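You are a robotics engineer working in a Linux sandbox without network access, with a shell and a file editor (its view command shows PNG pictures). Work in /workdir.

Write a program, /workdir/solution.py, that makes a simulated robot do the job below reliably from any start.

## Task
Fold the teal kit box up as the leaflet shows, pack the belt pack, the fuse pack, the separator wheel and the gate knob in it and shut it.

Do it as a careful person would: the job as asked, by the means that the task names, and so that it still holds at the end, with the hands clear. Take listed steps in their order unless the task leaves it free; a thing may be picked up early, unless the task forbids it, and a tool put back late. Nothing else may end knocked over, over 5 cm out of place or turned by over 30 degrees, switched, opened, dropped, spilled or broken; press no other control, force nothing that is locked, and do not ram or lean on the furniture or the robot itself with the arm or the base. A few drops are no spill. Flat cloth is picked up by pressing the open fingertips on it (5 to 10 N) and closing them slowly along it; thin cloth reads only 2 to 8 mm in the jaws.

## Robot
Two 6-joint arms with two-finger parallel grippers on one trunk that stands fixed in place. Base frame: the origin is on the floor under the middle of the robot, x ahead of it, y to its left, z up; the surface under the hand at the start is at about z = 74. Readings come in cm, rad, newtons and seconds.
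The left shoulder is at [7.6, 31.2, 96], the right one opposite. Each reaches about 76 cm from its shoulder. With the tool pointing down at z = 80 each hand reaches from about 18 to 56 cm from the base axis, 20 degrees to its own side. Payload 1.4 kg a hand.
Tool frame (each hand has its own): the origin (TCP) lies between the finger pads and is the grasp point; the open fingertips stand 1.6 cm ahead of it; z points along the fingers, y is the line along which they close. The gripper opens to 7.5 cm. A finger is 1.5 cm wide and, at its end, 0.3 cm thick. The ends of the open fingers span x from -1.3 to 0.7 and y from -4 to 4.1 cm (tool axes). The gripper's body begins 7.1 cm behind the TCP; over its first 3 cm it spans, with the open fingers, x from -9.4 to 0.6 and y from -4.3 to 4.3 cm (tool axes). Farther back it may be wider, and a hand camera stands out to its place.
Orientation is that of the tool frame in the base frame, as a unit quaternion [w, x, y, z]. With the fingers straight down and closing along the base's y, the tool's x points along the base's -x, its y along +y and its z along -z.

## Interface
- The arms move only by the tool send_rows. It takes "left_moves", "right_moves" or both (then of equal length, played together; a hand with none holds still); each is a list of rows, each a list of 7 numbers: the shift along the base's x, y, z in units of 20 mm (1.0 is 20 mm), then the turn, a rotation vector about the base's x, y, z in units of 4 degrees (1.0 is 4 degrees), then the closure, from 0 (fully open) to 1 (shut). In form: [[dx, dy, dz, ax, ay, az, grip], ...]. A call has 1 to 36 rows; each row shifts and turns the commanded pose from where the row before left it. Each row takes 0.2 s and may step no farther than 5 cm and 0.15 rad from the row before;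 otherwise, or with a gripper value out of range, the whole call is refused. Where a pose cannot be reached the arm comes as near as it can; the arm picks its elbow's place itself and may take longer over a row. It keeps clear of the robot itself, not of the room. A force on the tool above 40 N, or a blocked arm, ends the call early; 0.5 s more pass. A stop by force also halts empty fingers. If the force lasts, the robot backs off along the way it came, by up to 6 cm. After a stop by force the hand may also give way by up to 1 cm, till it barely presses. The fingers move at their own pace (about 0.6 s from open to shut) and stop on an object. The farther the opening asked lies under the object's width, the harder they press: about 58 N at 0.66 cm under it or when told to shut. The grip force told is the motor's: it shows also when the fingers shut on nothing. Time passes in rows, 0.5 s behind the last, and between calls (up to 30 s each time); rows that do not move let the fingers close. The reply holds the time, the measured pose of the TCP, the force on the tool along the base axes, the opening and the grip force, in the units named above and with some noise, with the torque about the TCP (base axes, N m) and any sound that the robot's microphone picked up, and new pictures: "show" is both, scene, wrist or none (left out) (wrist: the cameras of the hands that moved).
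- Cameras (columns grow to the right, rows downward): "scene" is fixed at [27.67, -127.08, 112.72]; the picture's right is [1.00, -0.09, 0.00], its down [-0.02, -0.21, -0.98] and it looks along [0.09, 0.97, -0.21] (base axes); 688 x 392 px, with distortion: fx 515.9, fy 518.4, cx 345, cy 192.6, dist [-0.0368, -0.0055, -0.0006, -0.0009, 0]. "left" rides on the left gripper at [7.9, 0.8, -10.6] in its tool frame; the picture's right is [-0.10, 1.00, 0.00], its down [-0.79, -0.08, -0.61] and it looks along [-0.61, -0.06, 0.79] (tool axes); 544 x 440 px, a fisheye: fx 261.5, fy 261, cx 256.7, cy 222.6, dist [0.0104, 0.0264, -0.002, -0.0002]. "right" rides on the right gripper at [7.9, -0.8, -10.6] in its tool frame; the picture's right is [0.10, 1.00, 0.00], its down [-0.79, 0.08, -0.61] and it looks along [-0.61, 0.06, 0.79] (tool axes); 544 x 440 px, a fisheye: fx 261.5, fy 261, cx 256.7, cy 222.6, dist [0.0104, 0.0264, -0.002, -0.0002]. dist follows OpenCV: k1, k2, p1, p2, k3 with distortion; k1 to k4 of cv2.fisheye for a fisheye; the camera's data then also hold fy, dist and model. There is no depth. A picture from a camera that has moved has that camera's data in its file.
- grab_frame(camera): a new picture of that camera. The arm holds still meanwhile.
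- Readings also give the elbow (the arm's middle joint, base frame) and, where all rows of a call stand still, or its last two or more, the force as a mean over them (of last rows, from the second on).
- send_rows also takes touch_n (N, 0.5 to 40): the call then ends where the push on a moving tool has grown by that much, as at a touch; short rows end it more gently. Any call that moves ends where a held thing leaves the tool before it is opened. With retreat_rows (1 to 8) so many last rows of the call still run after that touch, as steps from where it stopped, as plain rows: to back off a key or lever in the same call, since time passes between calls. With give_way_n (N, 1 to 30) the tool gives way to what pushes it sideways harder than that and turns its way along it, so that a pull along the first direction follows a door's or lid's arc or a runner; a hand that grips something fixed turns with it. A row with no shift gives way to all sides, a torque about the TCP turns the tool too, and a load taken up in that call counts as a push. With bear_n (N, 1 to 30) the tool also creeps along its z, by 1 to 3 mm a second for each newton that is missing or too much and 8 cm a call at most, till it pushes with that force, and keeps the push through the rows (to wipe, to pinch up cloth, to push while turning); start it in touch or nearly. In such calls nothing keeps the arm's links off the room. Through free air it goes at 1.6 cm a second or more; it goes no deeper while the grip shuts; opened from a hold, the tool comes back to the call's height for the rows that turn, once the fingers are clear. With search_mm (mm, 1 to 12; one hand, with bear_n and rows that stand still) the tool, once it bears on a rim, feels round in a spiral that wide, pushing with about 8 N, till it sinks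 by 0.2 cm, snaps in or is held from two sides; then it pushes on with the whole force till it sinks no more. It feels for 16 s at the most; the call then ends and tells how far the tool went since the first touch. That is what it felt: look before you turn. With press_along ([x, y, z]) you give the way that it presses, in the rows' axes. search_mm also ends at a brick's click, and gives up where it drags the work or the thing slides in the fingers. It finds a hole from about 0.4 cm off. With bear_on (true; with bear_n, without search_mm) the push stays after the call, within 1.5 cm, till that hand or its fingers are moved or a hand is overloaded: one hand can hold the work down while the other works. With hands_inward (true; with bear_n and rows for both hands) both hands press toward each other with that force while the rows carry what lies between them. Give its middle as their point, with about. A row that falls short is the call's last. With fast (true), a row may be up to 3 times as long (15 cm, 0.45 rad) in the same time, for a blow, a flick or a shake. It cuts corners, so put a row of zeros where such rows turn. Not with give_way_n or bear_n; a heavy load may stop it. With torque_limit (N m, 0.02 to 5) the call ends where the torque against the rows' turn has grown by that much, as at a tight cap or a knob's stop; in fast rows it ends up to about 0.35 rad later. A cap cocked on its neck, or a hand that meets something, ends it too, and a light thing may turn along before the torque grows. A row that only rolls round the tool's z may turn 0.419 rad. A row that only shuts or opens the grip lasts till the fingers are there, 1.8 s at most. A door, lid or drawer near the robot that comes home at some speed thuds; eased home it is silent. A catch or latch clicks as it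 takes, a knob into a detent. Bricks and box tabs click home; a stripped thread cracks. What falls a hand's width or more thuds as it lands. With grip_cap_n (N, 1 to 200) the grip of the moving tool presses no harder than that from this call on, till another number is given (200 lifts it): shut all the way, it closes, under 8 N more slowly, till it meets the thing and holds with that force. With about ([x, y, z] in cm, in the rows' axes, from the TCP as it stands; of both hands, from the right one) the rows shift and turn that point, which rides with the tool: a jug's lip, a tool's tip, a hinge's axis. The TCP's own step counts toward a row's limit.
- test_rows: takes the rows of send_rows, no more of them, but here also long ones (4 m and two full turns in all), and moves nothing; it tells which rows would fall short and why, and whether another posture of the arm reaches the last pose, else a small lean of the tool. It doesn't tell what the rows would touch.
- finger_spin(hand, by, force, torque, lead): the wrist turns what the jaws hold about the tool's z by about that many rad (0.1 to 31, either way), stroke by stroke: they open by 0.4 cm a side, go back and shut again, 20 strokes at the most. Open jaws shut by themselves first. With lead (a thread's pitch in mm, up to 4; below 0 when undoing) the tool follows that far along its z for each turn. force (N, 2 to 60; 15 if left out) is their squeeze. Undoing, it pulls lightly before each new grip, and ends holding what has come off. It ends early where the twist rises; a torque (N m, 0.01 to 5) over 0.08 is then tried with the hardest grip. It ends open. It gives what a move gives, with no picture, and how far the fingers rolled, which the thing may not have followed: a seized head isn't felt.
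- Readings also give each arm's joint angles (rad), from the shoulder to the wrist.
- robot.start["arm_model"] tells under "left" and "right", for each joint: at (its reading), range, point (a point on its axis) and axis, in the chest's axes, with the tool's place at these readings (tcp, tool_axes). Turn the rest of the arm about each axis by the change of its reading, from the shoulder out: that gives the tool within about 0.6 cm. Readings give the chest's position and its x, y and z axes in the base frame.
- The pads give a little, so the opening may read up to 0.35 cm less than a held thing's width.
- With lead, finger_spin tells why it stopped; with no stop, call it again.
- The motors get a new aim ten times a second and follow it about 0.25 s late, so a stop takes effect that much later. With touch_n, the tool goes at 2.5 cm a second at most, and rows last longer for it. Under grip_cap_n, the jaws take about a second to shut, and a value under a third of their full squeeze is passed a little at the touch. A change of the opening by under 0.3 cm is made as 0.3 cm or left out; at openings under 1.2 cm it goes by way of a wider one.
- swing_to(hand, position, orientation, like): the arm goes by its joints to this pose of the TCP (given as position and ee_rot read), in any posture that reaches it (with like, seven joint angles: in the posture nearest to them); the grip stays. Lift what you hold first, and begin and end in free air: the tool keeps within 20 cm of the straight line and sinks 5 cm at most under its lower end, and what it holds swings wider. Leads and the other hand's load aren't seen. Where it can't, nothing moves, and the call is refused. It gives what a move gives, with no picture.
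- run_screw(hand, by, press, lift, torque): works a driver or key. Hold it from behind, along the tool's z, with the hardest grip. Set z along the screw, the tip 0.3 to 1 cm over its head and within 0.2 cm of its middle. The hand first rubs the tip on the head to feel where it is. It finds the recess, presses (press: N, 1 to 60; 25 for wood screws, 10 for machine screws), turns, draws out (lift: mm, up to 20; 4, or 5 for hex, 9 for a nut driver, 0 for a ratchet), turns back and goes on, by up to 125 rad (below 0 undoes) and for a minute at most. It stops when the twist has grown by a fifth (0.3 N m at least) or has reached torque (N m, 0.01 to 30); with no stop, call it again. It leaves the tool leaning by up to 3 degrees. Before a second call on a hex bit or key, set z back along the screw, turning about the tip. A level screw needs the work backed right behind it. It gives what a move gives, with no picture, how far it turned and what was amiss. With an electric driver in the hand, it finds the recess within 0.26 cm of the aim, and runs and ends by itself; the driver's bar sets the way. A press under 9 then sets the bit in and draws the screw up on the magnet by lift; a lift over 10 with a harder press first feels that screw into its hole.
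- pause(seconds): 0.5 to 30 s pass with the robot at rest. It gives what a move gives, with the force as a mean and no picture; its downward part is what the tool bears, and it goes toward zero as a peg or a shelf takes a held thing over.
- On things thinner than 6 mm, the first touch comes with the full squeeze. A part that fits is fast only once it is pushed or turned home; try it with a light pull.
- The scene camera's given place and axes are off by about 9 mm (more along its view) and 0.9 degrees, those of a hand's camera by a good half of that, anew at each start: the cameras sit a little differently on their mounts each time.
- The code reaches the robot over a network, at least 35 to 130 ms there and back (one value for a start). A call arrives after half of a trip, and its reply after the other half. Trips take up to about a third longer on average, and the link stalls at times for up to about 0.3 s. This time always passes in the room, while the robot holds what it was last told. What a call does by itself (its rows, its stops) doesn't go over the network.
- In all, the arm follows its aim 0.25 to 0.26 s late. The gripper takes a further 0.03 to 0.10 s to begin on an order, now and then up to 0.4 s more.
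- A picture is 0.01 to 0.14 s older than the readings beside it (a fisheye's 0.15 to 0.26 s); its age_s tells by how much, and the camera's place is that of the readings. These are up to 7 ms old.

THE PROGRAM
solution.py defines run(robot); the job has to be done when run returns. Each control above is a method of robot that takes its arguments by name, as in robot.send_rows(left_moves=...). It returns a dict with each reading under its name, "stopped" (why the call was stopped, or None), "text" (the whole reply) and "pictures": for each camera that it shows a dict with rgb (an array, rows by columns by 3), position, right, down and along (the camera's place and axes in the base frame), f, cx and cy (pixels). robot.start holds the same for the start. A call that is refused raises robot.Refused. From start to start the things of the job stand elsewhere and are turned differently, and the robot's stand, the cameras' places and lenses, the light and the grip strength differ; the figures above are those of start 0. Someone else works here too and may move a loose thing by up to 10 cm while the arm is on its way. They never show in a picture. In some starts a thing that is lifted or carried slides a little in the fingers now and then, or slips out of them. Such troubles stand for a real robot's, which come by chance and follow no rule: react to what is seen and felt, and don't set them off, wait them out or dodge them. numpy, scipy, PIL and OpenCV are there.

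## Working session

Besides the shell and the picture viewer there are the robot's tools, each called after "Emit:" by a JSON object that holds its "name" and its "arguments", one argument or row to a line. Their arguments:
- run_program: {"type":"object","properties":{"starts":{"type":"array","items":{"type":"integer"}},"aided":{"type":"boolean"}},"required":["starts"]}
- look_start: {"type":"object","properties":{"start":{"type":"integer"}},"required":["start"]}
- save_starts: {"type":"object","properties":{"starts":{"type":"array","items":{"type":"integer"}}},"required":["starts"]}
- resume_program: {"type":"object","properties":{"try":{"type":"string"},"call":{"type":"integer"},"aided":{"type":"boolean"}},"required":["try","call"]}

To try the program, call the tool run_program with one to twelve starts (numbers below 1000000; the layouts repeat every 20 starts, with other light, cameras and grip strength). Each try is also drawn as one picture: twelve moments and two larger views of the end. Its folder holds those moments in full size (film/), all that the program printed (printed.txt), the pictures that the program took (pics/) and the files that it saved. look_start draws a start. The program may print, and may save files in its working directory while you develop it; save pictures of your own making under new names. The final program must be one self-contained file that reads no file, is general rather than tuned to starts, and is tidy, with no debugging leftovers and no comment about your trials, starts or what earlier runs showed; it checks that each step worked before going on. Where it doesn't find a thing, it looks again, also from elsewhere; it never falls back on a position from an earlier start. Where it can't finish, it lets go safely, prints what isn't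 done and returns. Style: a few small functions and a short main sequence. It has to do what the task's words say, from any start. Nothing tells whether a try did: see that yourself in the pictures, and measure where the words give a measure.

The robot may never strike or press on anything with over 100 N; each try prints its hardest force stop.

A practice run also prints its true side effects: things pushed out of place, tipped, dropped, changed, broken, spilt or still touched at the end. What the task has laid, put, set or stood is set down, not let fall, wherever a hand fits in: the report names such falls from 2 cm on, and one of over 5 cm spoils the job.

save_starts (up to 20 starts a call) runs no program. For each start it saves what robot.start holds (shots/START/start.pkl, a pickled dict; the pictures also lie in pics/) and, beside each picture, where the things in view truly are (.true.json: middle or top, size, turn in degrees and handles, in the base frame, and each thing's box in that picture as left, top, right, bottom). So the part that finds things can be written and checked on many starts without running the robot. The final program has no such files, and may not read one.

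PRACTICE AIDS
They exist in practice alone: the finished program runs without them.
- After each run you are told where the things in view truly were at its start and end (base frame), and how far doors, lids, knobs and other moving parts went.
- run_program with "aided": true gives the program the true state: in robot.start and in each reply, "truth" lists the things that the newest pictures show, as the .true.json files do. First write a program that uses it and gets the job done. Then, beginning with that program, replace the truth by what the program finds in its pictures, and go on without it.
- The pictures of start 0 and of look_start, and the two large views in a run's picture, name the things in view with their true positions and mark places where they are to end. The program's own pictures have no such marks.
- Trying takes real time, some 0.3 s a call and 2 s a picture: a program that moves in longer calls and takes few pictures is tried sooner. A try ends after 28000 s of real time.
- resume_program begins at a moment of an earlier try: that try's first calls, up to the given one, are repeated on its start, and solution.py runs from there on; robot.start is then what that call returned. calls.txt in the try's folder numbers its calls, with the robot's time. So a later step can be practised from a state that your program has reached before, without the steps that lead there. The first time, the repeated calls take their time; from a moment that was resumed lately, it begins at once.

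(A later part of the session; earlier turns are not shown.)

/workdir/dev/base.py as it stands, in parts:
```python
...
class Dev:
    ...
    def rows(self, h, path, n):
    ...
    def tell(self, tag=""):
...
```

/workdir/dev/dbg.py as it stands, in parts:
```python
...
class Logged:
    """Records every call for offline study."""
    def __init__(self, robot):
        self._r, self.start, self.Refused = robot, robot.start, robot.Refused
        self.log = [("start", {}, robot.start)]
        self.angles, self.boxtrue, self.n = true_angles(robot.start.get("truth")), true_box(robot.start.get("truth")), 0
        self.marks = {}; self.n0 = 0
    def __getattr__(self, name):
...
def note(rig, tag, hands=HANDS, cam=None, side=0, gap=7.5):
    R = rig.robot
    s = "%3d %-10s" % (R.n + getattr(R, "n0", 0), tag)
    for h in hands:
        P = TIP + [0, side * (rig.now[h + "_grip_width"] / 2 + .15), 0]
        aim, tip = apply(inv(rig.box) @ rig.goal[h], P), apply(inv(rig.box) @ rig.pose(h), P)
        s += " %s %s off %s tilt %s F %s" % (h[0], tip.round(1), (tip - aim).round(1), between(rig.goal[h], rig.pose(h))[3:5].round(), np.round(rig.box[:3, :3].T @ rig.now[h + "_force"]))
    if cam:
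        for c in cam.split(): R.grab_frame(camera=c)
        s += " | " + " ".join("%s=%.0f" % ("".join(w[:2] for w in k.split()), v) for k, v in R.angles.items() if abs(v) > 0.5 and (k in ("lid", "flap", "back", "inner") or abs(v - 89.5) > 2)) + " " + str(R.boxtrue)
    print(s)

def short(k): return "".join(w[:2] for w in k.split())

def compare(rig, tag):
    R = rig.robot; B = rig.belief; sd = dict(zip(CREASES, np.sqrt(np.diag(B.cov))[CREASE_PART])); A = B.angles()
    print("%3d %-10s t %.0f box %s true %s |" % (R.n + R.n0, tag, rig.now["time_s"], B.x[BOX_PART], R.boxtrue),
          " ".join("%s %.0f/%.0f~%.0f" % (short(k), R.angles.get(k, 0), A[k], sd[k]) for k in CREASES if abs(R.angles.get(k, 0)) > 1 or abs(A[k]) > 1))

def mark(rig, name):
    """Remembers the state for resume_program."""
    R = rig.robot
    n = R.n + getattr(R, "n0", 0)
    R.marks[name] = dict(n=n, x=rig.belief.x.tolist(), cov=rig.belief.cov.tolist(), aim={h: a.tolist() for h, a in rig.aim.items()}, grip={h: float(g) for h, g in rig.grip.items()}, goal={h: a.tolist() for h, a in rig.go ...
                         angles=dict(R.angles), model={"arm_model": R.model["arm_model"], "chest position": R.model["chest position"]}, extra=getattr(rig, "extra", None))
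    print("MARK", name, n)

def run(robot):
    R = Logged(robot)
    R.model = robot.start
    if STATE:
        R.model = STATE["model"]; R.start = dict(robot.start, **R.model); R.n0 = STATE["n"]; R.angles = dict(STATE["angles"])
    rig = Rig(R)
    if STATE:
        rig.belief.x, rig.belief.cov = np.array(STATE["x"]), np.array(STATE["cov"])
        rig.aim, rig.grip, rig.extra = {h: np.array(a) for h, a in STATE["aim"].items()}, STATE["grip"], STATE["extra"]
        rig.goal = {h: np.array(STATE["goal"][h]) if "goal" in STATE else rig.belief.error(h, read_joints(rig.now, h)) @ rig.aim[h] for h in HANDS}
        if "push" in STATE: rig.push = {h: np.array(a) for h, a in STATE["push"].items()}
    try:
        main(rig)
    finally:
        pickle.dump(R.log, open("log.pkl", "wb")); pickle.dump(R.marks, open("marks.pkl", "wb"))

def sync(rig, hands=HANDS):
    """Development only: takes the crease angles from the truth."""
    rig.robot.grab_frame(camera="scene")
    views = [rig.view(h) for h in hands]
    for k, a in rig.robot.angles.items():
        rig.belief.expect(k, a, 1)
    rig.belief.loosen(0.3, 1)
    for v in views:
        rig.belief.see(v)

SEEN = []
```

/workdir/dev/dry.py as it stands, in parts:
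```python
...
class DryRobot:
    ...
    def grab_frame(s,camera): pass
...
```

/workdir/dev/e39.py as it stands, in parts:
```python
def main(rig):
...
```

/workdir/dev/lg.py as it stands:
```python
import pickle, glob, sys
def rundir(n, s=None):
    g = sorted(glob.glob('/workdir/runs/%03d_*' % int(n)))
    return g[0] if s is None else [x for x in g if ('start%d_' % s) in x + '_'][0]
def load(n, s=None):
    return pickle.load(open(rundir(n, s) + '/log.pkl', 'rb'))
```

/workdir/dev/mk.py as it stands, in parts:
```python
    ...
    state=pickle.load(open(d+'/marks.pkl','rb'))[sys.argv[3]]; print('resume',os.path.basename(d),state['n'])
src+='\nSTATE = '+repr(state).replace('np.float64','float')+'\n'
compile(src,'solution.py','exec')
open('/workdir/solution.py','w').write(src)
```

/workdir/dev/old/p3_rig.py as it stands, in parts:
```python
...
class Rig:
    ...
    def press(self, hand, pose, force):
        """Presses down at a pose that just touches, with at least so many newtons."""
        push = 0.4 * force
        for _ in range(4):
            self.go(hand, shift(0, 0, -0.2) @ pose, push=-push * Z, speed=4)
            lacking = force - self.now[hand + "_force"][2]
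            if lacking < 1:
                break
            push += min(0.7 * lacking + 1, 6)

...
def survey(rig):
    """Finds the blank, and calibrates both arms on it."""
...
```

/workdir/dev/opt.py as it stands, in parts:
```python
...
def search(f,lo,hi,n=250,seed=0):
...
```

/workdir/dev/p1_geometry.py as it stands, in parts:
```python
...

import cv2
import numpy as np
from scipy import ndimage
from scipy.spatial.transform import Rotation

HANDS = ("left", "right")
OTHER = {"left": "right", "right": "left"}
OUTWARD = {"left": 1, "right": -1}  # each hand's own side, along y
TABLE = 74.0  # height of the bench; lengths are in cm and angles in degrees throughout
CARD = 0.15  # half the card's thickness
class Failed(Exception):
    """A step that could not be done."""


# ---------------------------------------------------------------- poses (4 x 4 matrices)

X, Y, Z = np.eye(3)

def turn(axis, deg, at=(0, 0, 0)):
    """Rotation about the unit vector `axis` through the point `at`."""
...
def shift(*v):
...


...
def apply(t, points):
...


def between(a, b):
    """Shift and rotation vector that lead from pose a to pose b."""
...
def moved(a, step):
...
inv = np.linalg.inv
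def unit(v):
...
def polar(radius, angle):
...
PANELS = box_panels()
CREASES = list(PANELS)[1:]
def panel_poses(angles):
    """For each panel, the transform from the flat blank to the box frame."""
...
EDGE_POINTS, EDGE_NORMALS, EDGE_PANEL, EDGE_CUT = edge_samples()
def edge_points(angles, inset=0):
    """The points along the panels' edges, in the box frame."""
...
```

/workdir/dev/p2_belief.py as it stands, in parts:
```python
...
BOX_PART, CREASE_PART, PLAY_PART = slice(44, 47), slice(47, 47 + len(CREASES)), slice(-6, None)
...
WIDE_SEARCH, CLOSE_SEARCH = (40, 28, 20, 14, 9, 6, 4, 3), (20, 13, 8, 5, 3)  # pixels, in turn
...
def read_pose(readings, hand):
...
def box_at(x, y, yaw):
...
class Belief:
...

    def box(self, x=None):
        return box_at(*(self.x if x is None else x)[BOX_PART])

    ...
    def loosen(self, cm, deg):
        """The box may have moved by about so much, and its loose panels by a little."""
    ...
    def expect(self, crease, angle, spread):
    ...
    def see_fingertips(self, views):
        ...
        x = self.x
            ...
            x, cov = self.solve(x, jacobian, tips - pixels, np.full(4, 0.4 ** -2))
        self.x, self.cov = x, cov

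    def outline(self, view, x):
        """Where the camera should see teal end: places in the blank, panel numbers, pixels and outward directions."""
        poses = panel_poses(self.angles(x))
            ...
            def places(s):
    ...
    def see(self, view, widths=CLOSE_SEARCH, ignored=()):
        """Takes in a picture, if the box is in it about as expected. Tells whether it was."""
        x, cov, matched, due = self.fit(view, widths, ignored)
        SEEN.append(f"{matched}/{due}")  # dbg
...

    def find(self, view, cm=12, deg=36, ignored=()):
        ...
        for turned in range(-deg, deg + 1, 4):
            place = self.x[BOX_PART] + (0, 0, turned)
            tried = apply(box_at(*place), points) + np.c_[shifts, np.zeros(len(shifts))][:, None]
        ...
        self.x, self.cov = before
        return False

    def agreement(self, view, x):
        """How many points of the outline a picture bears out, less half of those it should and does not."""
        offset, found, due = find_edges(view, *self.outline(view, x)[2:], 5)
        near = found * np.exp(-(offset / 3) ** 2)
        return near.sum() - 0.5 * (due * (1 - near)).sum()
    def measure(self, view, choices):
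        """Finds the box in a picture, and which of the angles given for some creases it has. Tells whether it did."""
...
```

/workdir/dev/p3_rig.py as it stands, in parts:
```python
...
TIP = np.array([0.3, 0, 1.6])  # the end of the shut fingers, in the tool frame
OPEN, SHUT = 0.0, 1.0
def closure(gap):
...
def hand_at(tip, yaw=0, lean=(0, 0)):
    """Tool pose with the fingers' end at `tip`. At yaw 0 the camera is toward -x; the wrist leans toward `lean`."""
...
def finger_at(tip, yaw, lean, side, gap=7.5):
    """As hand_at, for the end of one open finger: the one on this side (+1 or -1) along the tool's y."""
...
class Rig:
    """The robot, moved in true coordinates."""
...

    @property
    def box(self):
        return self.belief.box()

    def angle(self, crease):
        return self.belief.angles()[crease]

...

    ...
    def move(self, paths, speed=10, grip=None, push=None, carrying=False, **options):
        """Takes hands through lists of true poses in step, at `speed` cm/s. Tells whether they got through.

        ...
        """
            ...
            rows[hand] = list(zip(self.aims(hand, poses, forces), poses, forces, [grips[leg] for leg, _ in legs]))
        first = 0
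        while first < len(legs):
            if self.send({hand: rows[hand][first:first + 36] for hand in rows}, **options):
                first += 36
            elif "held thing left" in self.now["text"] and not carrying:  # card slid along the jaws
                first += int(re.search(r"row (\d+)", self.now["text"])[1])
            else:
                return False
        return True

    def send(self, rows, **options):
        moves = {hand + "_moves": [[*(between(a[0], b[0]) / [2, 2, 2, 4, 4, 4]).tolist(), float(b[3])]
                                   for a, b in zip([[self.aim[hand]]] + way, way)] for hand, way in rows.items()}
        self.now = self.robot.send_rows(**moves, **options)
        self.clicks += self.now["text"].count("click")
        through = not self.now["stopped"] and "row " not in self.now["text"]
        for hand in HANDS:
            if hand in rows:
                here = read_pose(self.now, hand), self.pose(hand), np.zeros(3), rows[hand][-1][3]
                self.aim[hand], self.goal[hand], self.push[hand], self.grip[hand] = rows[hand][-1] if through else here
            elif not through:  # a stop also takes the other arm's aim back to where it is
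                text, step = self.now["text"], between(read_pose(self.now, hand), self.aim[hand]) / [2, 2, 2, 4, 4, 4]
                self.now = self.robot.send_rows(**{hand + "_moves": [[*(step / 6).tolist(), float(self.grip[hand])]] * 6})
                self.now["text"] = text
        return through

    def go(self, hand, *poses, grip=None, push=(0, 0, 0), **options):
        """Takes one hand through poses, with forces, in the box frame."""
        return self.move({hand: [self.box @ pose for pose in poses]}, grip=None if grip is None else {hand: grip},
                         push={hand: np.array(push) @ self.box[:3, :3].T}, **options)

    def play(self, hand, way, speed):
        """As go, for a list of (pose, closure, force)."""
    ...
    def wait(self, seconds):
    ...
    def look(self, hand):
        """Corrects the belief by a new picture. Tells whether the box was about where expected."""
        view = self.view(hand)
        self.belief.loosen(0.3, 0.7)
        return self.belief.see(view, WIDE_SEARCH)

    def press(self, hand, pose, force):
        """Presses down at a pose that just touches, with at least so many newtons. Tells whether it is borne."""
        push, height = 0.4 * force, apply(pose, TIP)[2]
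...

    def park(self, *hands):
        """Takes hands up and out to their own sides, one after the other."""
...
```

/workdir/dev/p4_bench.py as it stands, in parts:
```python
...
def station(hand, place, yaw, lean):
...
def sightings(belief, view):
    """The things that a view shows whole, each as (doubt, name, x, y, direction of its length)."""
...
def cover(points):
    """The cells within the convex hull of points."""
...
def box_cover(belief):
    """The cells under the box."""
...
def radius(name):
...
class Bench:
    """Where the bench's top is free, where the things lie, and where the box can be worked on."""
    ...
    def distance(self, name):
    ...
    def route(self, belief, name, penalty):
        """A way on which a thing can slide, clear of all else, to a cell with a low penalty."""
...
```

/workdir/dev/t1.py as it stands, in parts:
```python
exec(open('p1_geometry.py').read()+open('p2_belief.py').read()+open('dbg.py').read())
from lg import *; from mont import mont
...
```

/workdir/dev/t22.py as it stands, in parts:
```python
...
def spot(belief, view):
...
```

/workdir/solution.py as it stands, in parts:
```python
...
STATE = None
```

```bash
cd /workdir/dev; python3 - <<'E'
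s=open('p1_geometry.py').read()
s=s.replace('''    """A step that could not be done."""
''','''    """A step that could not be done."""


class Amiss(Failed):
    """A try that has to be broken off, and may be made again."""
''')
open('p1_geometry.py','w').write(s)

s=open('p2_belief.py').read()
s=s.replace('''        """Takes in a picture, if the box is in it about as expected. Tells whether it was."""
''','''        """Takes in a picture if it shows the box about as expected. Tells whether it does; None if it cannot tell."""
''')
s=s.replace('''            self.x, self.cov = x, cov
        return self.x is x
''','''            self.x, self.cov = x, cov
            return True
        return False if due > 60 else None
''')
open('p2_belief.py','w').write(s)

s=open('p3_rig.py').read()
a=s.index('        first = 0\n'); b=s.index('    def go(self')
s=s[:a]+'''        first = 0
        while first < len(legs):
            held = {hand: (self.aim[hand], self.goal[hand], self.push[hand], self.grip[hand]) for hand in HANDS}
            stop = self.send({hand: rows[hand][first:first + 36] for hand in rows}, **options)
            first += stop or 36
            if stop:  # that takes all aims back to where the hands are; card that slid in the jaws is no reason to stop
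                harmless = "held thing left" in self.now["text"] and not carrying
                held.update({hand: rows[hand][first - 1] for hand in rows})
                self.send({hand: [(moved(self.aim[hand], t * between(self.aim[hand], aim)), *rest) for t in np.arange(1, 9) / 8]
                           for hand, (aim, *rest) in held.items() if harmless or hand not in rows})
                if not harmless:
                    return False
        return True

    def send(self, rows, **options):
        """Plays rows of (aim, true pose, force, closure). Tells in which row it was stopped, or 0."""
        if not rows:
            return 0
        moves = {hand + "_moves": [[*(between(a[0], b[0]) / [2, 2, 2, 4, 4, 4]).tolist(), float(b[3])]
                                   for a, b in zip([[self.aim[hand]]] + way, way)] for hand, way in rows.items()}
        self.now = self.robot.send_rows(**moves, **options)
        self.clicks += self.now["text"].count("click")
        row = re.search(r"row (\\d+)", self.now["text"])
        stop = int(row[1]) if row else int(bool(self.now["stopped"]))
        for hand, way in rows.items():
            self.aim[hand], self.goal[hand], self.push[hand], self.grip[hand] = way[-1]
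        for hand in HANDS if stop else ():
            self.aim[hand], self.goal[hand], self.push[hand] = read_pose(self.now, hand), self.pose(hand), np.zeros(3)
        return stop

'''+s[b:]
s=s.replace('''        """Corrects the belief by a new picture. Tells whether the box was about where expected."""
        view = self.view(hand)
        self.belief.loosen(0.3, 0.7)
        return self.belief.see(view, WIDE_SEARCH)
''','''        """Corrects the belief by a new picture."""
        self.belief.loosen(0.3, 0.7)
        if self.belief.see(self.view(hand), WIDE_SEARCH) is False:
            raise Amiss("the box is not as expected")
''')
s=s.replace('''with at least so many newtons. Tells whether it is borne."""''','''with at least so many newtons."""''')
s=s.replace('''                return False
            if lacking < 1:
                break
            push += min(0.7 * lacking + 1, 6)
        return True
''','''                raise Amiss("there is nothing under the fingers")
            if lacking < 1:
                break
            push += min(0.7 * lacking + 1, 6)
''')
open('p3_rig.py','w').write(s)
E
cat > p5_things.py <<'E'


# ---------------------------------------------------------------- moving the things

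SHOULDERS = {"left": np.array([6.0, 31.0]), "right": np.array([6.0, -31.0])}
GRASP = hand_at((-0.7, 0, 0.35), 0, (-10, 0))  # the tool, from the middle of a thing's underside


def hand_for(place):
    return "left" if place[1] > -4 else "right"


def reaching(hand, place, height):
    """A pose for the fingers' end anywhere on a hand's side: the farther out, the more it leans."""
    s, way = OUTWARD[hand], place[:2] - SHOULDERS[hand]
    lean = -np.interp(np.linalg.norm(way), (44, 54, 62, 72), (0, 20, 36, 55)) * unit(way)
    lean += np.interp(place[0], (20, 30), (20, 0)), s * np.interp(place[0], (50, 58), (0, 10))
    bearing = np.degrees(np.arctan2(way[1], way[0]))
    return hand_at((*place[:2], TABLE + height), np.clip(s * bearing - 80, -112, -50) * s, lean)


def awkwardness(hand, places):
    """How many cm places lie outside the patch where a hand can grasp at any yaw."""
    beyond = np.linalg.norm(places - SHOULDERS[hand], axis=-1) - 46
    return np.maximum.reduce([beyond, 35 - places[..., 0], 0 * beyond])


def glance(rig, bench, hand, name):
    """Looks for a thing from where a hand is, and notes all that it sees from near. Tells whether it saw it."""
    seen = sorted(sightings(rig.belief, rig.view(hand)), reverse=True)
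    bench.places.update({thing: np.array(place) for doubt, thing, *place in seen if doubt < 1.5 or thing == name})
    note_things(rig, bench, seen)  # dbg
    return any(thing == name for _, thing, *_ in seen)


def seek(rig, bench, name):
    """Looks all over the bench for a thing."""
    bench.places.pop(name, None)
    for place in OVERVIEWS + [((30, 42, 92), -50, (5, 0)), ((44, 44, 90), 20, (-10, -10)), ((38, 14, 99), -10, (0, 0))]:
        for hand in HANDS:
            rig.move({hand: [station(hand, *place)]}, grip={hand: OPEN}, speed=14)
            found = glance(rig, bench, hand, name)
            rig.park(hand)
            if found:
                return
    raise Failed(f"the {name} was not found")


def hover(rig, bench, name, pose_at):
    """Brings a hand over a thing, till a look from there shows that it is still where it was."""
    for _ in range(4):
        if name not in bench.places:
            seek(rig, bench, name)
        before, hand = bench.places[name], hand_for(bench.places[name])
        rig.move({hand: [shift(0, 0, 8) @ pose_at(hand, before)]}, grip={hand: OPEN}, speed=14)
        if not glance(rig, bench, hand, name):
            rig.park(hand)
            del bench.places[name]
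        elif np.linalg.norm((bench.places[name] - before)[:2]) < 2:
            return hand
        else:
            raise Amiss(f"the {name} has been moved")
    raise Failed(f"the {name} does not show from near")


def slide(rig, bench, name, zone):
    """Slides a thing under the fingertips, to where it is out of a zone and easy to grasp."""
    height = THINGS[name][0][2]
    hand = hover(rig, bench, name, lambda hand, place: reaching(hand, place, height))
    margin = ndimage.distance_transform_edt(~zone) - ndimage.distance_transform_edt(zone) - radius(name)
    way = bench.route(rig.belief, name, 50 * np.maximum(2.5 - margin, 0) + 15 * awkwardness(hand, GRID, 2.5))
    start = reaching(hand, bench.places[name], height)
    rig.move({hand: [shift(0, 0, z) @ start for z in (4, 0.8)]}, grip={hand: SHUT}, speed=6)
    rig.press(hand, inv(rig.box) @ start, 7)
    grabbed = apply(rig.pose(hand), TIP)[:2] - bench.places[name][:2]
    rig.move({hand: [reaching(hand, place, height - 0.3) for place in [bench.places[name], *way]]}, speed=5, push={hand: -5 * Z})
    end = apply(rig.pose(hand), TIP)[:2]
    bench.places[name][:2] = end - grabbed
    rig.move({hand: [reaching(hand, end, height + z) for z in (0, 2, 8)]}, speed=6, grip={hand: [SHUT, SHUT, OPEN]})
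    glance(rig, bench, hand, name)
    rig.park(hand)


def clear(rig, bench, zone):
    """Slides the things out of a zone, the outermost first."""
    for _ in range(8):
        inside = [name for name in bench.places if (zone & (bench.distance(name) < radius(name))).any()]
        if not inside:
            return
        try:
            slide(rig, bench, max(inside, key=lambda name: abs(bench.places[name][1])), zone)
        except Amiss:
            rig.park(*HANDS)
    raise Failed("the things could not be got out of the way")


def grasp_pose(hand, name, place):
    """The tool's pose for grasping a thing across its width."""
    length, width, _ = THINGS[name][0]
    way = place[:2] - SHOULDERS[hand]
    handy = np.degrees(np.arctan2(way[1], way[0])) - 15 * OUTWARD[hand]
    yaw = handy if length == width else handy + (place[2] - handy + 90) % 180 - 90
    return shift(*place[:2], TABLE) @ turn(Z, yaw) @ GRASP


def pick(rig, bench, name):
    """Grasps a thing and lifts it a little. Gives the hand that has it."""
    hand = hover(rig, bench, name, lambda hand, place: grasp_pose(hand, name, place))
    pose = grasp_pose(hand, name, bench.places[name])
    rig.move({hand: [shift(0, 0, 3) @ pose]}, speed=6)
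    lag = between(rig.pose(hand), rig.goal[hand])[:3].clip(-0.7, 0.7)
    rig.move({hand: [shift(lag) @ pose]}, speed=4)
    rig.move({hand: [shift(lag) @ pose]}, grip={hand: SHUT}, grip_cap_n=35)
    note(rig, f"grasp {rig.now[hand + '_grip_width']}", [hand])  # dbg
    carry(rig, hand, name, [shift(0, 0, 1.8) @ pose], 4)
    return hand


def carry(rig, hand, name, poses, speed):
    """Moves a hand that holds a thing, and makes sure that it still does."""
    through = rig.move({hand: poses}, speed=speed, carrying=True)
    if not through or abs(rig.now[hand + "_grip_width"] - THINGS[name][0][1]) > 0.9:
        raise Amiss(f"the {name} is not in the fingers")


def put_in(rig, hand, name):
    """Carries a thing over the walls or the lid, and sets it down at its place in the box."""
    (length, width, _), place = THINGS[name]
    down = rig.box @ shift(*place, CARD) @ turn(Z, 90 * (hand == "right" and length == width)) @ GRASP
    over = 7.3 if hand == "right" else edge_points(rig.belief.angles())[:, 2].max() + 3
    aside = shift(0, 32 if hand == "left" else -13, 0) @ down
    carry(rig, hand, name, [shift(0, 0, 2.4) @ aside, shift(0, 0, over) @ aside, shift(0, 0, over) @ down, shift(0, 0, 7.3) @ down], 10)
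    rig.belief.loosen(0.3, 0.7)
    rig.belief.see(rig.view(hand))
    down = rig.box @ shift(*place, CARD) @ turn(Z, 90 * (hand == "right" and length == width)) @ GRASP
    carry(rig, hand, name, [shift(0, 0, 7) @ down, shift(0, 0, 1) @ down], 5)
    rig.move({hand: [shift(0, 0, -0.3) @ down]}, speed=2, push={hand: -2 * Z})
    note(rig, f"set {rig.now[hand + '_grip_width']}", [hand])  # dbg
    rig.move({hand: [down] * 4}, grip={hand: closure(width + 1.2)}, grip_cap_n=200)
    rig.move({hand: [shift(0, 0, 3) @ down, shift(0, 0, 9) @ down]}, speed=6)
    rig.move({hand: [shift(0, 0, max(over, 11)) @ down]}, grip={hand: OPEN})


def is_packed(rig, bench, name):
    """Whether a thing was last seen inside the box."""
    return name in bench.places and (np.abs(apply(inv(rig.box), (*bench.places[name][:2], TABLE))[:2]) < (8, 6.5)).all()


def pack(rig, bench, name):
    for _ in range(7):
        if name not in bench.places:
            seek(rig, bench, name)
        if is_packed(rig, bench, name):
            return
        hand, zone = hand_for(bench.places[name]), ndimage.binary_dilation(box_cover(rig.belief), iterations=7)
        try:
            if awkwardness(hand, bench.places[name][:2], 0) > 0 or (zone & (bench.distance(name) < 1)).any():
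                slide(rig, bench, name, zone)
                continue
            put_in(rig, pick(rig, bench, name), name)
            if not glance(rig, bench, hand, name):
                del bench.places[name]
        except Amiss as why:
            print(f"Again: {why}.")
            rig.move({hand: [rig.goal[hand]] * 4}, grip={hand: OPEN}, grip_cap_n=200)
        rig.park(hand)
    raise Failed(f"the {name} could not be packed")
E
python3 - <<'E'
s=open('/workdir/dev/p5_things.py').read()
s=s.replace('''def awkwardness(hand, places):
    """How many cm places lie outside the patch where a hand can grasp at any yaw."""
    beyond = np.linalg.norm(places - SHOULDERS[hand], axis=-1) - 46
    return np.maximum.reduce([beyond, 35 - places[..., 0], 0 * beyond])
''','''def awkwardness(hand, places, margin):
    """By how many cm places miss lying a margin inside the patch where a hand can grasp at any yaw."""
    outside = np.maximum(np.linalg.norm(places - SHOULDERS[hand], axis=-1) - 48, 34 - places[..., 0])
    return np.maximum(outside + margin, 0)
''')
open('/workdir/dev/p5_things.py','w').write(s)
E
cat > p6_fold.py <<'E'


# ---------------------------------------------------------------- folding

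def enter(rig, hand, pose, grip):
    """Brings a hand from its own side to above a pose, and has a look from there."""
    up = shift(0, 0, 8.5 - apply(pose, TIP)[2]) @ pose
    rig.go(hand, shift(0, 8 * OUTWARD[hand], 0) @ up, up, grip=grip, speed=14)
    rig.look(hand)


def hold(rig, hand, pose, force):
    """Holds the card down with the shut fingers."""
    enter(rig, hand, pose, SHUT)
    rig.go(hand, shift(0, 0, 0.8) @ pose)
    rig.press(hand, pose, force)


def inspect(rig, hand, point, choices, height=14):
    """Measures the box's place and the angles of some creases, from above a point of it."""
    for further in 0, 4, 8:
        above = rig.box @ hand_at((point[0] + 3, point[1] + further * OUTWARD[hand], height + further), -4 * further * OUTWARD[hand])
        way = apply(above, TIP)[:2] - SHOULDERS[hand]
        back = np.maximum(np.linalg.norm(way) - 46, 0) * -unit(way) + (max(0, 32 - above[0, 3]), 0)
        rig.move({hand: [shift(*back, 0) @ above]}, grip={hand: OPEN}, speed=14)
        rig.belief.loosen(1, 2)
        if rig.belief.measure(rig.view(hand), choices):
            compare(rig, "seen")  # dbg
            return rig.park(hand)
    raise Failed("the box does not look as it should")


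def drag(rig, goal):
    """Slides the box along the bench under both hands."""
    def pads(place, height):
        return {"left": hand_at(apply(box_at(*place), (0, 19, height)), -45, (0, 15)),
                "right": hand_at(apply(box_at(*place), (0, -1.5, height)), 25, (0, -12))}

    def tips():
        return np.array([apply(rig.pose(hand), TIP)[:2] @ (1, 1j) for hand in HANDS])

    rig.move({hand: [pose] for hand, pose in pads(rig.belief.place, 8.5).items()}, grip=dict.fromkeys(HANDS, SHUT), speed=14)
    for hand in HANDS:
        rig.look(hand)
    aim = place = rig.belief.place
    rig.move({hand: [pose] for hand, pose in pads(place, 1).items()})
    for hand, pose in pads(place, CARD).items():
        rig.press(hand, inv(rig.box) @ pose, 8)
    held = (tips() - place[:2] @ (1, 1j)) / np.exp(1j * np.radians(place[2]))
    for _ in range(3):
        way = np.linspace(aim, aim + goal - place, 4)[1:]
        rig.move({hand: [pads(p, CARD - 0.3)[hand] for p in way] for hand in HANDS}, speed=5, push=dict(rig.push))
        angle = np.angle(np.diff(tips()) / np.diff(held))[0]
        middle = tips().mean() - held.mean() * np.exp(1j * angle)
        aim, place = way[-1], np.array([middle.real, middle.imag, np.degrees(angle)])
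        if np.abs((goal - place) / (0.5, 0.7, 2)).max() < 1:
            break
    rig.belief.x[BOX_PART] = place
    rig.move({hand: [shift(0, 0, z) @ rig.pose(hand) for z in (1, 10)] for hand in HANDS})
    rig.belief.loosen(2, 5)
    for hand in HANDS:
        rig.look(hand)
    compare(rig, "dragged")  # dbg
    rig.park(*HANDS)


def bring_box(rig, bench, x, y):
    """Gets the box to a place, square to the robot, with nothing in the way of the work."""
    goal = np.array([x, y, 0])
    for _ in range(3):
        if np.abs((goal - rig.belief.place) / (1.1, 2, 3.5)).max() < 1:
            return
        zone = (np.abs(GRID - ((bench.far + bench.near) / 2, -1)) < ((bench.near - bench.far) / 2 + 17, 32)).all(-1)
        for place in np.linspace(rig.belief.place, goal, 6):
            zone |= cover(apply(box_at(*place), edge_points(rig.belief.angles(), -1)))
        clear(rig, bench, zone)
        drag(rig, goal)


class Flap:
    """A panel beside a flat one, as a hand works on it."""

    def __init__(self, hand, spot, out, length, lean, aside=0):
        """`spot` is on the crease and `out` points across it; the wrist leans outward and aside."""
        self.hand, self.length, self.lean, self.aside = hand, length, lean, aside
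        self.spot, self.out = np.r_[spot, 0.0], np.r_[out, 0.0]
        self.yaw = -90 * OUTWARD[hand] * abs(out[0])
        self.side = int(np.sign(hand_at((0, 0, 0), self.yaw)[:3, 1] @ self.out))

    def at(self, x, z, gap=7.5, lean=0):
        """The outer finger's end x outside the crease and z above it."""
        lean = self.aside * OUTWARD[self.hand] * Y + (self.lean + lean) * self.out
        return finger_at(self.spot + x * self.out + z * Z, self.yaw, lean[:2], self.side, gap)

    def finger(self, rig):
        """Where the outer finger's end is: how far outside the crease, and how far above it."""
        tip = rig.tip(self.hand, self.side) - self.spot
        return np.array([tip @ self.out, tip[2]])

    def lift(self, rig):
        """Leans a fingertip on the flat panel's edge and draws it up by friction, so that it stays ajar."""
        hand, length = self.hand, self.length
        rig.go(hand, self.at(length + 1.3, 0.8), grip=OPEN)
        rig.press(hand, self.at(length + 1.3, -CARD), 11)
        note(rig, "down", [hand], side=self.side)  # dbg
        down, rise = rig.push[hand][2] * Z, np.clip(self.finger(rig)[1] + 0.35, -0.4, 0.5)
        rig.go(hand, self.at(length, -CARD - 0.2), self.at(*polar(length, 9) + (0, rise)),
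               push=[down - 9 * self.out, -9 * self.out], speed=1.5)
        note(rig, "edge", [hand], side=self.side)  # dbg
        off = self.finger(rig)[0] - length
        if abs(off) < 1.5:
            rig.go(hand, *[self.at(*polar(length, a) + (off, rise)) for a in (22, 35, 48)], push=-9 * self.out, speed=3)
            note(rig, "lifted", [hand], side=self.side)  # dbg
        if abs(off) >= 1.5 or self.finger(rig)[0] < polar(length, 48)[0] + off - 2.2:
            raise Amiss("the finger slipped off the card's edge")
        rig.go(hand, self.at(*polar(length, 35) + (off, rise)), self.at(length + 1 + off, 2.2), speed=4)

    def bend(self, rig, angle):
        """Pushes the panel from ajar over to `angle`, holds it there a while and lets it spring back."""
        hand, length, height = self.hand, self.length, self.length - 2
        rig.go(hand, self.at(length + 1, 2.2), self.at(length + 0.9, 0.4), grip=OPEN, speed=5)
        rig.go(hand, *[self.at(*polar(length, a) - (0, 1.6)) for a in (25, 40, 55)], self.at(0.5, height, 6, 4),
               self.at(-0.6, height, 4.5, 8), grip=[OPEN, OPEN, OPEN, 0.2, 0.4], push=-4 * self.out, speed=4)
        x = height / np.tan(np.radians(min(angle, 128)))
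        for push in 4, 6, 8:
            rig.go(hand, self.at(x, height, 3, 10), grip=0.6, push=-push * self.out, speed=4)
            note(rig, "over", [hand], side=self.side)  # dbg
            if self.finger(rig)[0] < x + 0.5:
                break
        if angle > 128:
            normal = polar(1, angle + 94)
            bent = self.at(*polar(length - 1.7, angle + 4) - 0.25 * normal, 3, 10)
            rig.go(hand, bent, bent, push=np.outer((3.5, 8), normal[0] * self.out + normal[1] * Z), speed=4)
        rig.wait(8)
        note(rig, "bent", [hand], side=self.side, cam=hand)  # dbg
        rig.go(hand, self.at(x, height, 3, 10), self.at(3, height + 0.6, 3), self.at(3, length + 1.5, 3), speed=6)


# For each flap: how it is worked on, how the other hand holds the card, and how far it has to be bent to stay up.
FLAPS = {
    "far side": (Flap("right", (9.65, -1), (1, 0), 5.5, 9, 22), hand_at((-1.5, 3, CARD), -110, (-20, 22)), 150),
    "near side": (Flap("left", (-9.65, 0.5), (-1, 0), 5.5, 6, 22), hand_at((1.5, -5.5, CARD), 60, (10, -28)), 150),
    "far wing": (Flap("left", (9.24, 23), (1, 0), 4.62, 9, 22), hand_at((-1.5, 19, CARD), 110, (-20, -22)), 158),
    "near wing": (Flap("right", (-9.24, 22.5), (-1, 0), 4.62, 6, 18.5), hand_at((1.5, 27.5, CARD), -60, (10, 30)), 158),
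    "flap": (Flap("left", (0, 28.96), (0, 1), 4.59, 12), hand_at((0, 18, CARD), 0, (0, -25)), 110),
}


def fold_flap(rig, crease, attempt):
    flap, holder, angle = FLAPS[crease]
    hands = ("right", "left") if flap.spot[1] < 10 else ("left", "right")
    for hand in hands:
        if hand == flap.hand:
            enter(rig, hand, flap.at(flap.length + 1, 0), OPEN)
        else:
            hold(rig, hand, holder, 24)
    if rig.angle(crease) < 14:
        flap.lift(rig)
    flap.bend(rig, min(angle + 5 * attempt * (rig.angle(crease) > 14), 165))
    rig.park(*hands[::-1])


def fold_ear(rig, crease, attempt):
    """Sweeps an ear round its upright crease, from outside to well past square."""
    s, e = (1 if "far" in crease else -1), (1 if "back" in crease else -1)
    hand, yaw = ("left", 60 + 10 * s) if e > 0 else ("right", -80 - 8 * s)

    def at(angle, z=1.0):
        beyond, inside = polar(4.6, angle)
        lean = s * np.interp(angle, (30, 150), (6, -16)) - 4 * (s > 0 and e > 0), 18 * e
        return hand_at((s * (9.65 - inside), e * (7.8 + beyond), z), yaw, lean)

    def push(angle):
        beyond, inside = polar(1.3 * (angle > 0), angle + 90)
        return -s * inside, e * beyond, 0

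    hold(rig, OTHER[hand], hand_at((0, -16, CARD), 20, (0, -15)) if e > 0 else hand_at((0, 21, CARD), -20, (0, 15)), 12)
    angles = np.linspace(-38 if rig.angle(crease) < 45 else 10, 166, 13)
    enter(rig, hand, at(angles[0]), SHUT)
    rig.go(hand, *map(at, angles), push=list(map(push, angles)), speed=4)
    note(rig, "ear", [hand], cam=hand)  # dbg
    rig.go(hand, *map(at, (145, 125, 105, 85, 65)), at(65, 8), speed=6)
    rig.park(hand, OTHER[hand])


def astride(x, z, outer, lean=15, push=(0, 0)):
    """The inner finger's end x outside the front crease and z above it, the other one at least `outer` outside it."""
    gap = min(max(0, outer - x - 0.3) / np.cos(np.radians(lean)), 7.5)
    return finger_at((0, -8.17 - x, z), 0, (0, -lean), 1, gap), closure(gap), (0, -push[0], push[1])


def pinching(gap, z, up=0):
    """The jaws across the front wall, with the inner wall between them."""
    return hand_at((-0.8, -8.4 + gap / 2, z), 0, (-6, 0)), closure(gap), (0, 0, up)


def raise_front(rig):
    """Pushes the front wall up from flat, and the inner wall over till it is level."""
    rim = Flap("right", (0, -13.66), (0, -1), 5.94, 12)
    enter(rig, "right", rim.at(7, 0), OPEN)
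    if edge_points(rig.belief.angles())[EDGE_PANEL == list(PANELS).index("inner"), 2].max() < 1.3:
        rim.lift(rig)
    rig.go("right", rim.at(7.5, 6), speed=6)
    rig.play("right", [astride(13.5, 6, 0), astride(13, 0.2, 0)], 6)
    rig.play("right", [astride(11.3, 0.2, 0, push=(-3, 0))]
             + [astride(*polar(11.43, a) + (0.3, -1.8), 0.7, push=(-3, 0)) for a in (20, 35, 50, 65, 80, 90)], 4)
    note(rig, "up", ["right"], side=1, cam="left")  # dbg
    rig.play("right", [astride(*polar(4.2, a) + (0, 5.6), 2, push=polar(3, a + 90)) for a in range(105, 181, 15)], 3)


def roll_front(rig, crease, attempt):
    """Rolls the inner wall over the ears and down, and presses its tabs home."""
    if rig.angle("front") < 84:
        hold(rig, "left", hand_at((-1, 3.5, CARD), 0, (-12, 20)), 22)
        if rig.angle("front") < 35:
            raise_front(rig)
        else:
            rig.play("right", [astride(-1, 14, 8), astride(-2.8, 6.6, 8), astride(-4.2, 6, 2)], 6)
        note(rig, "over", ["right"], side=1, cam="left")  # dbg
        rig.play("right", [astride(*polar(3.4, a) + (-0.68, 5.49) - polar(0.3, a + 90), outer, lean, (0, -4))
                           for a, outer, lean in ((195, 1.5, 15), (210, 1.1, 11), (225, 0.7, 7.5))]
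                 + [pinching(3.3, 2), pinching(3.2, 1.3)], 2)
        note(rig, "low", ["right"], side=1, cam="left")  # dbg
        for gap, z in (2.6, 1.3), (2.2, 1.5), (1.8, 1.8), (1.4, 2.0), (0.9, 2.1), (0.5, 2.1):
            rig.play("right", [pinching(gap, z, 2)] * 2, 1)
        note(rig, f"pinch {rig.now['right_grip_width']}", ["right"], side=1, cam="left")  # dbg
        for z, push in (1.8, 8), (1.4, 12), (1.2, 15), (1.0, 20):
            rig.go("right", pinching(0.9, z)[0], grip=SHUT, push=-push * Z, speed=1, grip_cap_n=35)
        note(rig, f"pushed {rig.now['right_grip_width']}", ["right"], side=1, cam="left")  # dbg
        rig.go("right", pinching(0.9, 1.2)[0], speed=5, grip_cap_n=200)
        rig.go("right", *[pinching(1, z)[0] for z in (1.2, 1.2, 1.2, 8)], grip=0.6, speed=5)
        rig.park("right", "left")
        inspect(rig, "right", (0, -6), FRONT_STATES)
    if rig.angle("front") >= 84:
        seat_tabs(rig)


def seat_tabs(rig):
    for u in -5, 5:
        pose = hand_at((u, -8.3, 5.8), 90)
        if u < 0:
            enter(rig, "right", pose, SHUT)
        rig.go("right", shift(0, 0, 2.5) @ pose, shift(0, 0, 0.5) @ pose, speed=5)
        rig.press("right", pose, 30)
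        note(rig, f"seat {rig.clicks}", ["right"], cam="right")  # dbg
        rig.go("right", pose, shift(0, 0, 3) @ pose, speed=4)
    rig.park("right")


FRONT_STATES = {"front": (0, 10, 25, 40, 52, 64, 76, 90), "rim": (0, 15, 35, 60, 90), "inner": (0, 25, 60, 90)}
# In order: the crease, how it is folded, which half of the box is worked on, the box's y, and the angles that will do.
FOLDS = [("far side", fold_flap, "far", -11.5, (86, 104)), ("near side", fold_flap, "near", -11.5, (86, 104)),
         ("near back ear", fold_ear, "near", -11.5, (72, 112)), ("near front ear", fold_ear, "near", -11.5, (72, 112)),
         ("far back ear", fold_ear, "far", -9, (72, 112)), ("far front ear", fold_ear, "far", -9, (72, 112)),
         ("front", roll_front, "far", -9, (85, 95)), ("far wing", fold_flap, "far", -9, (90, 115)),
         ("near wing", fold_flap, "near", -10.5, (90, 115)), ("flap", fold_flap, "middle", -10.5, (55, 90))]


def fold(rig, bench, crease, how, half, y, wanted):
    """Folds a crease, and again for as long as a look shows that it has not stayed."""
    middle = np.mean(PANELS[crease][3], 0).clip((-9.5, -6), (9.5, 28))
    choices = FRONT_STATES if crease == "front" else {crease: range(0, 125, 6)}
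    for attempt in range(5):
        if wanted[0] < rig.angle(crease) < wanted[1]:
            return
        try:
            bring_box(rig, bench, {"far": bench.far, "near": bench.near, "middle": 39.5}[half], y)
            how(rig, crease, attempt)
        except Amiss as why:
            print(f"Again: {why}.")
            rig.park(*HANDS)
        inspect(rig, "left" if middle[1] > 3 else "right", middle, choices)
        mark(rig, bench, crease.replace(" ", "_") + "_" * attempt)  # dbg
    if not wanted[0] < rig.angle(crease) < wanted[1]:
        raise Failed(f"the {crease} does not stay folded")
E
cat > p7_lid.py <<'E'


# ---------------------------------------------------------------- the lid

LID_STATES = {"back": (0, 12, 22, 32, 40, 48, 56, 64, 72, 81, 90), "lid": (0, 10, 20, 30, 40, 50, 60, 70, 80, 90)}
RIM_HOLD = hand_at((0, -8.0, 5.9), -35, (0, -35))
BACKSTOP = hand_at((0, 9.6, -CARD), 0, (0, 12))


def on_panel(name, v, off, back, lid, flap=0):
    """Height and place along the box of the point of a panel that is at v in the flat blank and `off` its inside."""
    return apply(panel_poses({"back": back, "lid": lid, "flap": flap})[name], (0, v, off))[1:]


def behind(back, lid, out=0):
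    """The left hand's shut fingers behind the lid."""
    slope = max(back + lid, 72)
    tip = on_panel("lid", 28.96, 0, back, lid) - polar(np.interp(back, (17, 74), (3, 8)), slope) + polar(0.4, slope - 90)
    return hand_at((0, tip[0] + out, tip[1]), 0, (-5, np.interp(back + lid, (70, 180), (30, 24))))


def lift_lid(rig):
    """Pinches the flap and lifts the flat lid by it, so that it stays ajar."""
    def pinch(back, along=2.2):
        flap = rig.angle("flap") - 0.45 * back
        return hand_at((0, *on_panel("flap", 28.96 + along, 0, back, 0, flap)), 0, (0, 90 - flap - back))

    enter(rig, "left", pinch(0, 8), 0.5)
    rig.go("left", pinch(0, 6), pinch(0), speed=4)
    rig.go("left", pinch(0), grip=SHUT, grip_cap_n=12)
    note(rig, f"pinched {rig.now['left_grip_width']}", ["left"])  # dbg
    rig.go("left", *map(pinch, (10, 20, 30, 43, 56)), speed=4)
    rig.wait(3)
    rig.go("left", pinch(42), pinch(28), speed=4)
    rig.go("left", pinch(28), grip=0.5, grip_cap_n=200)
    rig.go("left", pinch(28, 7), speed=5)
    rig.belief.expect("back", 18, 6)
    rig.belief.expect("lid", 0, 4)


def push_lid(rig, back, lid):
    """Pushes the lid from behind, from where it stands to these angles."""
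    now = rig.angle("back"), max(rig.angle("lid"), 0)
    start = behind(*now, 5)
    rig.go("left", shift(0, 0, max(0, 8 - 0.15 * now[0])) @ start, start, grip=SHUT)
    way = [(26, 0), (38, 2), (50, 5), (62, 9), (74, 16), (83, 27), (88, 40), (90, 48)]
    way = [now] + [(b, max(l, now[1])) for b, l in way if now[0] + 5 < b < back] + [(back, lid)]
    rig.go("left", *[behind(*angles) for angles in way], speed=4, push=[0 * Y] + [-1.5 * Y] * (len(way) - 1))
    note(rig, "pushed", ["left"], cam="right")  # dbg
    return way


def raise_back(rig):
    """Folds the back wall up; it springs back about half way, with the lid standing on it."""
    hold(rig, "right", RIM_HOLD, 12)
    if rig.angle("back") < 12:
        lift_lid(rig)
    way = push_lid(rig, 86, 30)
    rig.wait(3)
    rig.go("left", behind(*way[-2]), behind(62, 12), behind(45, 8, 2), behind(45, 8, 7), speed=6)
    rig.park("left", "right")


def jaws(upper, lower, up=0):
    """The right hand's pose and closure with its fingers' ends at two points (v, z) of the box's middle plane."""
    v, z = np.subtract(upper, lower)
    gap = min(np.hypot(v, z) - 0.3, 7.5)
    return finger_at((0, *upper), 0, (0, -np.degrees(np.arctan2(z, v))), 1, gap) @ shift(0, 0, -up), closure(gap)


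def corner(lid, flap, on_lid, on_flap, ahead):
    """Points on the outside of the lid and of its flap, so far from the crease between them."""
    return (on_panel("lid", 28.96 - on_lid, -0.25, 90, lid) + (ahead, 0),
            on_panel("flap", 28.96 + on_flap, -0.3, 90, lid, flap) + (ahead, 0))


def tuck_flap(rig):
    """Brings the lid down, bends its flap in behind the front wall and presses it home."""
    hold(rig, "right", RIM_HOLD, 12)
    push_lid(rig, 90, 48)
    rig.go("right", shift(0, -3, 1.5) @ RIM_HOLD, hand_at((0, -15, 10), 0, (0, -25)), speed=6)
    rig.go("left", behind(90, 55), behind(90, 66), speed=3, push=-Z)
    note(rig, "down", ["left"], cam="right")  # dbg
    first = corner(65, rig.angle("flap") + 8, 2.6, 2.3, -0.5)
    rig.go("right", hand_at((0, -14, 16), 0, (0, -25)), jaws(*first, up=4)[0], grip=jaws(*first)[1], speed=6)
    rig.go("right", jaws(*first)[0], speed=3)
    note(rig, "touch", ["right"], cam="right left", side=1)  # dbg
    rig.go("left", shift(0, 2, 2.5) @ behind(90, 64), *[shift(0, v, z) @ BACKSTOP for v, z in ((2, 10), (0.7, 2), (0, 0.8))], speed=6)
    rig.press("left", BACKSTOP, 12)
    note(rig, "corner", cam="right left")  # dbg
    ahead = rig.tip("left")[1] - 9.1
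    upper, lower = corner(64, 116, 3.5, 2.7, ahead)
    for push in 2, 3, 4, 5:
        rig.play("right", [(*jaws(upper, lower), push * Y)], 2)
        note(rig, "in", ["right"], cam="right left", side=1)  # dbg
        if rig.tip("right", 1)[1] > upper[0] - 0.3:
            break
    upper, lower = corner(81, 106, 3.3, 2.3, ahead)
    rig.play("right", [(*jaws(*corner(74, 114, 3.5, 2.5, ahead)), push * Y - Z), (*jaws(upper, lower), (push - 1) * Y - Z)], 2)
    note(rig, "tucked", ["right"], cam="right left scene", side=1)  # dbg
    home = (ahead - 3.8, 5.6), (ahead - 11.4, 4)
    rig.play("right", [(*jaws(upper, (ahead + v, 6.4)), -Z) for v in (-7.4, -8.4, -9.6, -10.8)] + [(*jaws(*home), -3 * Z)], 2)
    note(rig, "home", ["right"], cam="right left", side=1)  # dbg
    rig.go("right", jaws(*home, 7)[0], speed=3)
    rig.go("left", *[shift(0, v, z) @ BACKSTOP for v, z in ((0, 0.5), (3, 2), (5, 12))], speed=4)
    rig.park("left", "right")


def work_lid(rig, bench, how, done, what):
    """Works on the lid till a look shows that it is done."""
    for attempt in range(5):
        if done():
            return
        try:
            if rig.angle("back") < 12:
                bring_box(rig, bench, 38, -4)
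            how(rig)
        except Amiss as why:
            print(f"Again: {why}.")
            rig.park(*HANDS)
        inspect(rig, "right", (2, -8), LID_STATES, 22)
        mark(rig, bench, how.__name__ + "_" * attempt)  # dbg
    if not done():
        raise Failed(what)
E
cat > p8_main.py <<'E'


# ---------------------------------------------------------------- the job

def job(rig, bench):
    for step in FOLDS:
        fold(rig, bench, *step)
    work_lid(rig, bench, raise_back, lambda: rig.angle("back") > 30, "the back wall does not stay up")
    for name in THINGS:
        pack(rig, bench, name)
        mark(rig, bench, name[:4])  # dbg
    work_lid(rig, bench, tuck_flap, lambda: min(rig.angle("back"), rig.angle("lid")) > 84, "the lid does not stay shut")
E
python3 - <<'E'
s=open('/workdir/dev/p2_belief.py').read()
s=s.replace('''    def box(self, x=None):''','''    @property
    def place(self):
        return self.x[BOX_PART].copy()

    def box(self, x=None):''')
s=s.replace("place = self.x[BOX_PART] + (0, 0, turned)","place = self.place + (0, 0, turned)")
open('/workdir/dev/p2_belief.py','w').write(s)

s=open('/workdir/dev/dbg.py').read()
a=s.index('def compare('); 
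s=s[:a]+'''def compare(rig, tag):
    R = rig.robot; B = rig.belief; A = B.angles()
    show = [k for k in CREASES if abs(R.angles.get(k, 0) - A[k]) > 2.5 or abs(A[k] - R.shown.get(k, 0)) > 3]
    R.shown.update({k: A[k] for k in show})
    print("%3d %-8s t %.0f box %s true %s |" % (R.n + R.n0, tag, rig.now["time_s"], B.place.round(1), R.boxtrue),
          " ".join("%s %.0f/%.0f" % (short(k), R.angles.get(k, 0), A[k]) for k in show), "|", *SEEN)
    SEEN.clear()

def note_things(rig, bench, seen):
    T = {t["name"]: t for t in rig.robot.log[-1][2].get("truth") or []}
    print("%3d things" % (rig.robot.n + rig.robot.n0), *["%s d%.1f (%.1f %.1f %.0f) %s" % (n[:4], d, x, y, a, (T[n]["centre"], T[n]["yaw"]) if n in T else "") for d, n, x, y, a in seen])

def mark(rig, bench, name):
    """Remembers the state for resume_program."""
    R = rig.robot
    n = R.n + R.n0
    R.marks[name] = pickle.loads(pickle.dumps(dict(n=n, x=rig.belief.x, cov=rig.belief.cov, loose=rig.belief.loose, aim=rig.aim, grip=rig.grip, goal=rig.goal, push=rig.push, clicks=rig.clicks,
                         angles=R.angles, model={"arm_model": R.model["arm_model"], "chest position": R.model["chest position"]}, bench=bench.__dict__)))
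    print("MARK", name, n)

def restore(rig, state):
    rig.belief.x, rig.belief.cov, rig.belief.loose = state["x"], state["cov"], state["loose"]
    rig.aim, rig.grip, rig.goal, rig.push, rig.clicks = (state[k] for k in ("aim", "grip", "goal", "push", "clicks"))
    bench = Bench.__new__(Bench); bench.__dict__.update(state["bench"])
    return bench

def run(robot):
    import base64, zlib, traceback
    R = Logged(robot)
    R.model = robot.start
    state = STATE and pickle.loads(zlib.decompress(base64.b64decode(STATE)))
    if state:
        R.model = state["model"]; R.start = dict(robot.start, **R.model); R.n0 = state["n"]; R.angles = dict(state["angles"])
    rig = Rig(R)
    try:
        bench = restore(rig, state) if state else survey(rig)
        if not state: compare(rig, "survey"); mark(rig, bench, "survey")
        main(rig, bench)
        print("DONE")
    except Exception as why:
        print("FAILED", [f"{f.name}:{f.lineno}" for f in traceback.extract_tb(why.__traceback__)], repr(why))
    finally:
        for _, _, r in R.log:
            for p in r.get("pictures", {}).values(): p["rgb"] = cv2.imencode(".png", p["rgb"])[1] if p["rgb"].ndim == 3 else p["rgb"]
        pickle.dump(R.log, open("log.pkl", "wb")); pickle.dump(R.marks, open("marks.pkl", "wb"))

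SEEN = []
'''
s=s.replace("self.marks = {}; self.n0 = 0","self.marks = {}; self.n0 = 0; self.shown = {}")
s=s.replace("        for c in cam.split(): R.grab_frame(camera=c)\n","        for c in cam.split() if R.start.get('truth') or STATE else (): R.grab_frame(camera=c)\n")
open('/workdir/dev/dbg.py','w').write(s)

s=open('/workdir/dev/lg.py').read()
s=s.replace("    return pickle.load(open(rundir(n, s) + '/log.pkl', 'rb'))","""    import cv2
    L = pickle.load(open(rundir(n, s) + '/log.pkl', 'rb'))
    for _, _, r in L:
        for p in r.get('pictures', {}).values():
            if p['rgb'].ndim < 3: p['rgb'] = cv2.imdecode(p['rgb'], 1)
    return L""")
open('/workdir/dev/lg.py','w').write(s)
s=open('/workdir/dev/mk.py').read()
s=s.replace("src+='\\nSTATE = '+repr(state).replace('np.float64','float')+'\\n'","import base64,zlib\nsrc+='\\nSTATE = '+repr(state and base64.b64encode(zlib.compress(pickle.dumps(state))).decode())+'\\n'")
open('/workdir/dev/mk.py','w').write(s)
E
echo 'main = job' > all.py; cat mk.py; df -h /workdir | tail -1; du -sh /workdir/runs
```

```text
#!/usr/bin/env python3
"""mk.py experiment.py [run mark]"""
import sys, glob, pickle, os, re
os.chdir('/workdir/dev')
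from lg import rundir
src=''.join(open(f).read() for f in sorted(glob.glob('p[0-8]_*.py')))+open('dbg.py').read()+'\n\n'+open(sys.argv[1]).read()
state=None
if len(sys.argv)>2:
    a=sys.argv[2].split(':'); d=rundir(a[0], int(a[1]) if len(a)>1 else None)
    state=pickle.load(open(d+'/marks.pkl','rb'))[sys.argv[3]]; print('resume',os.path.basename(d),state['n'])
import base64,zlib
src+='\nSTATE = '+repr(state and base64.b64encode(zlib.compress(pickle.dumps(state))).decode())+'\n'
compile(src,'solution.py','exec')
open('/workdir/solution.py','w').write(src)
/dev/vda        252G  2.8G   79G   4% /
1.3G	/workdir/runs
```

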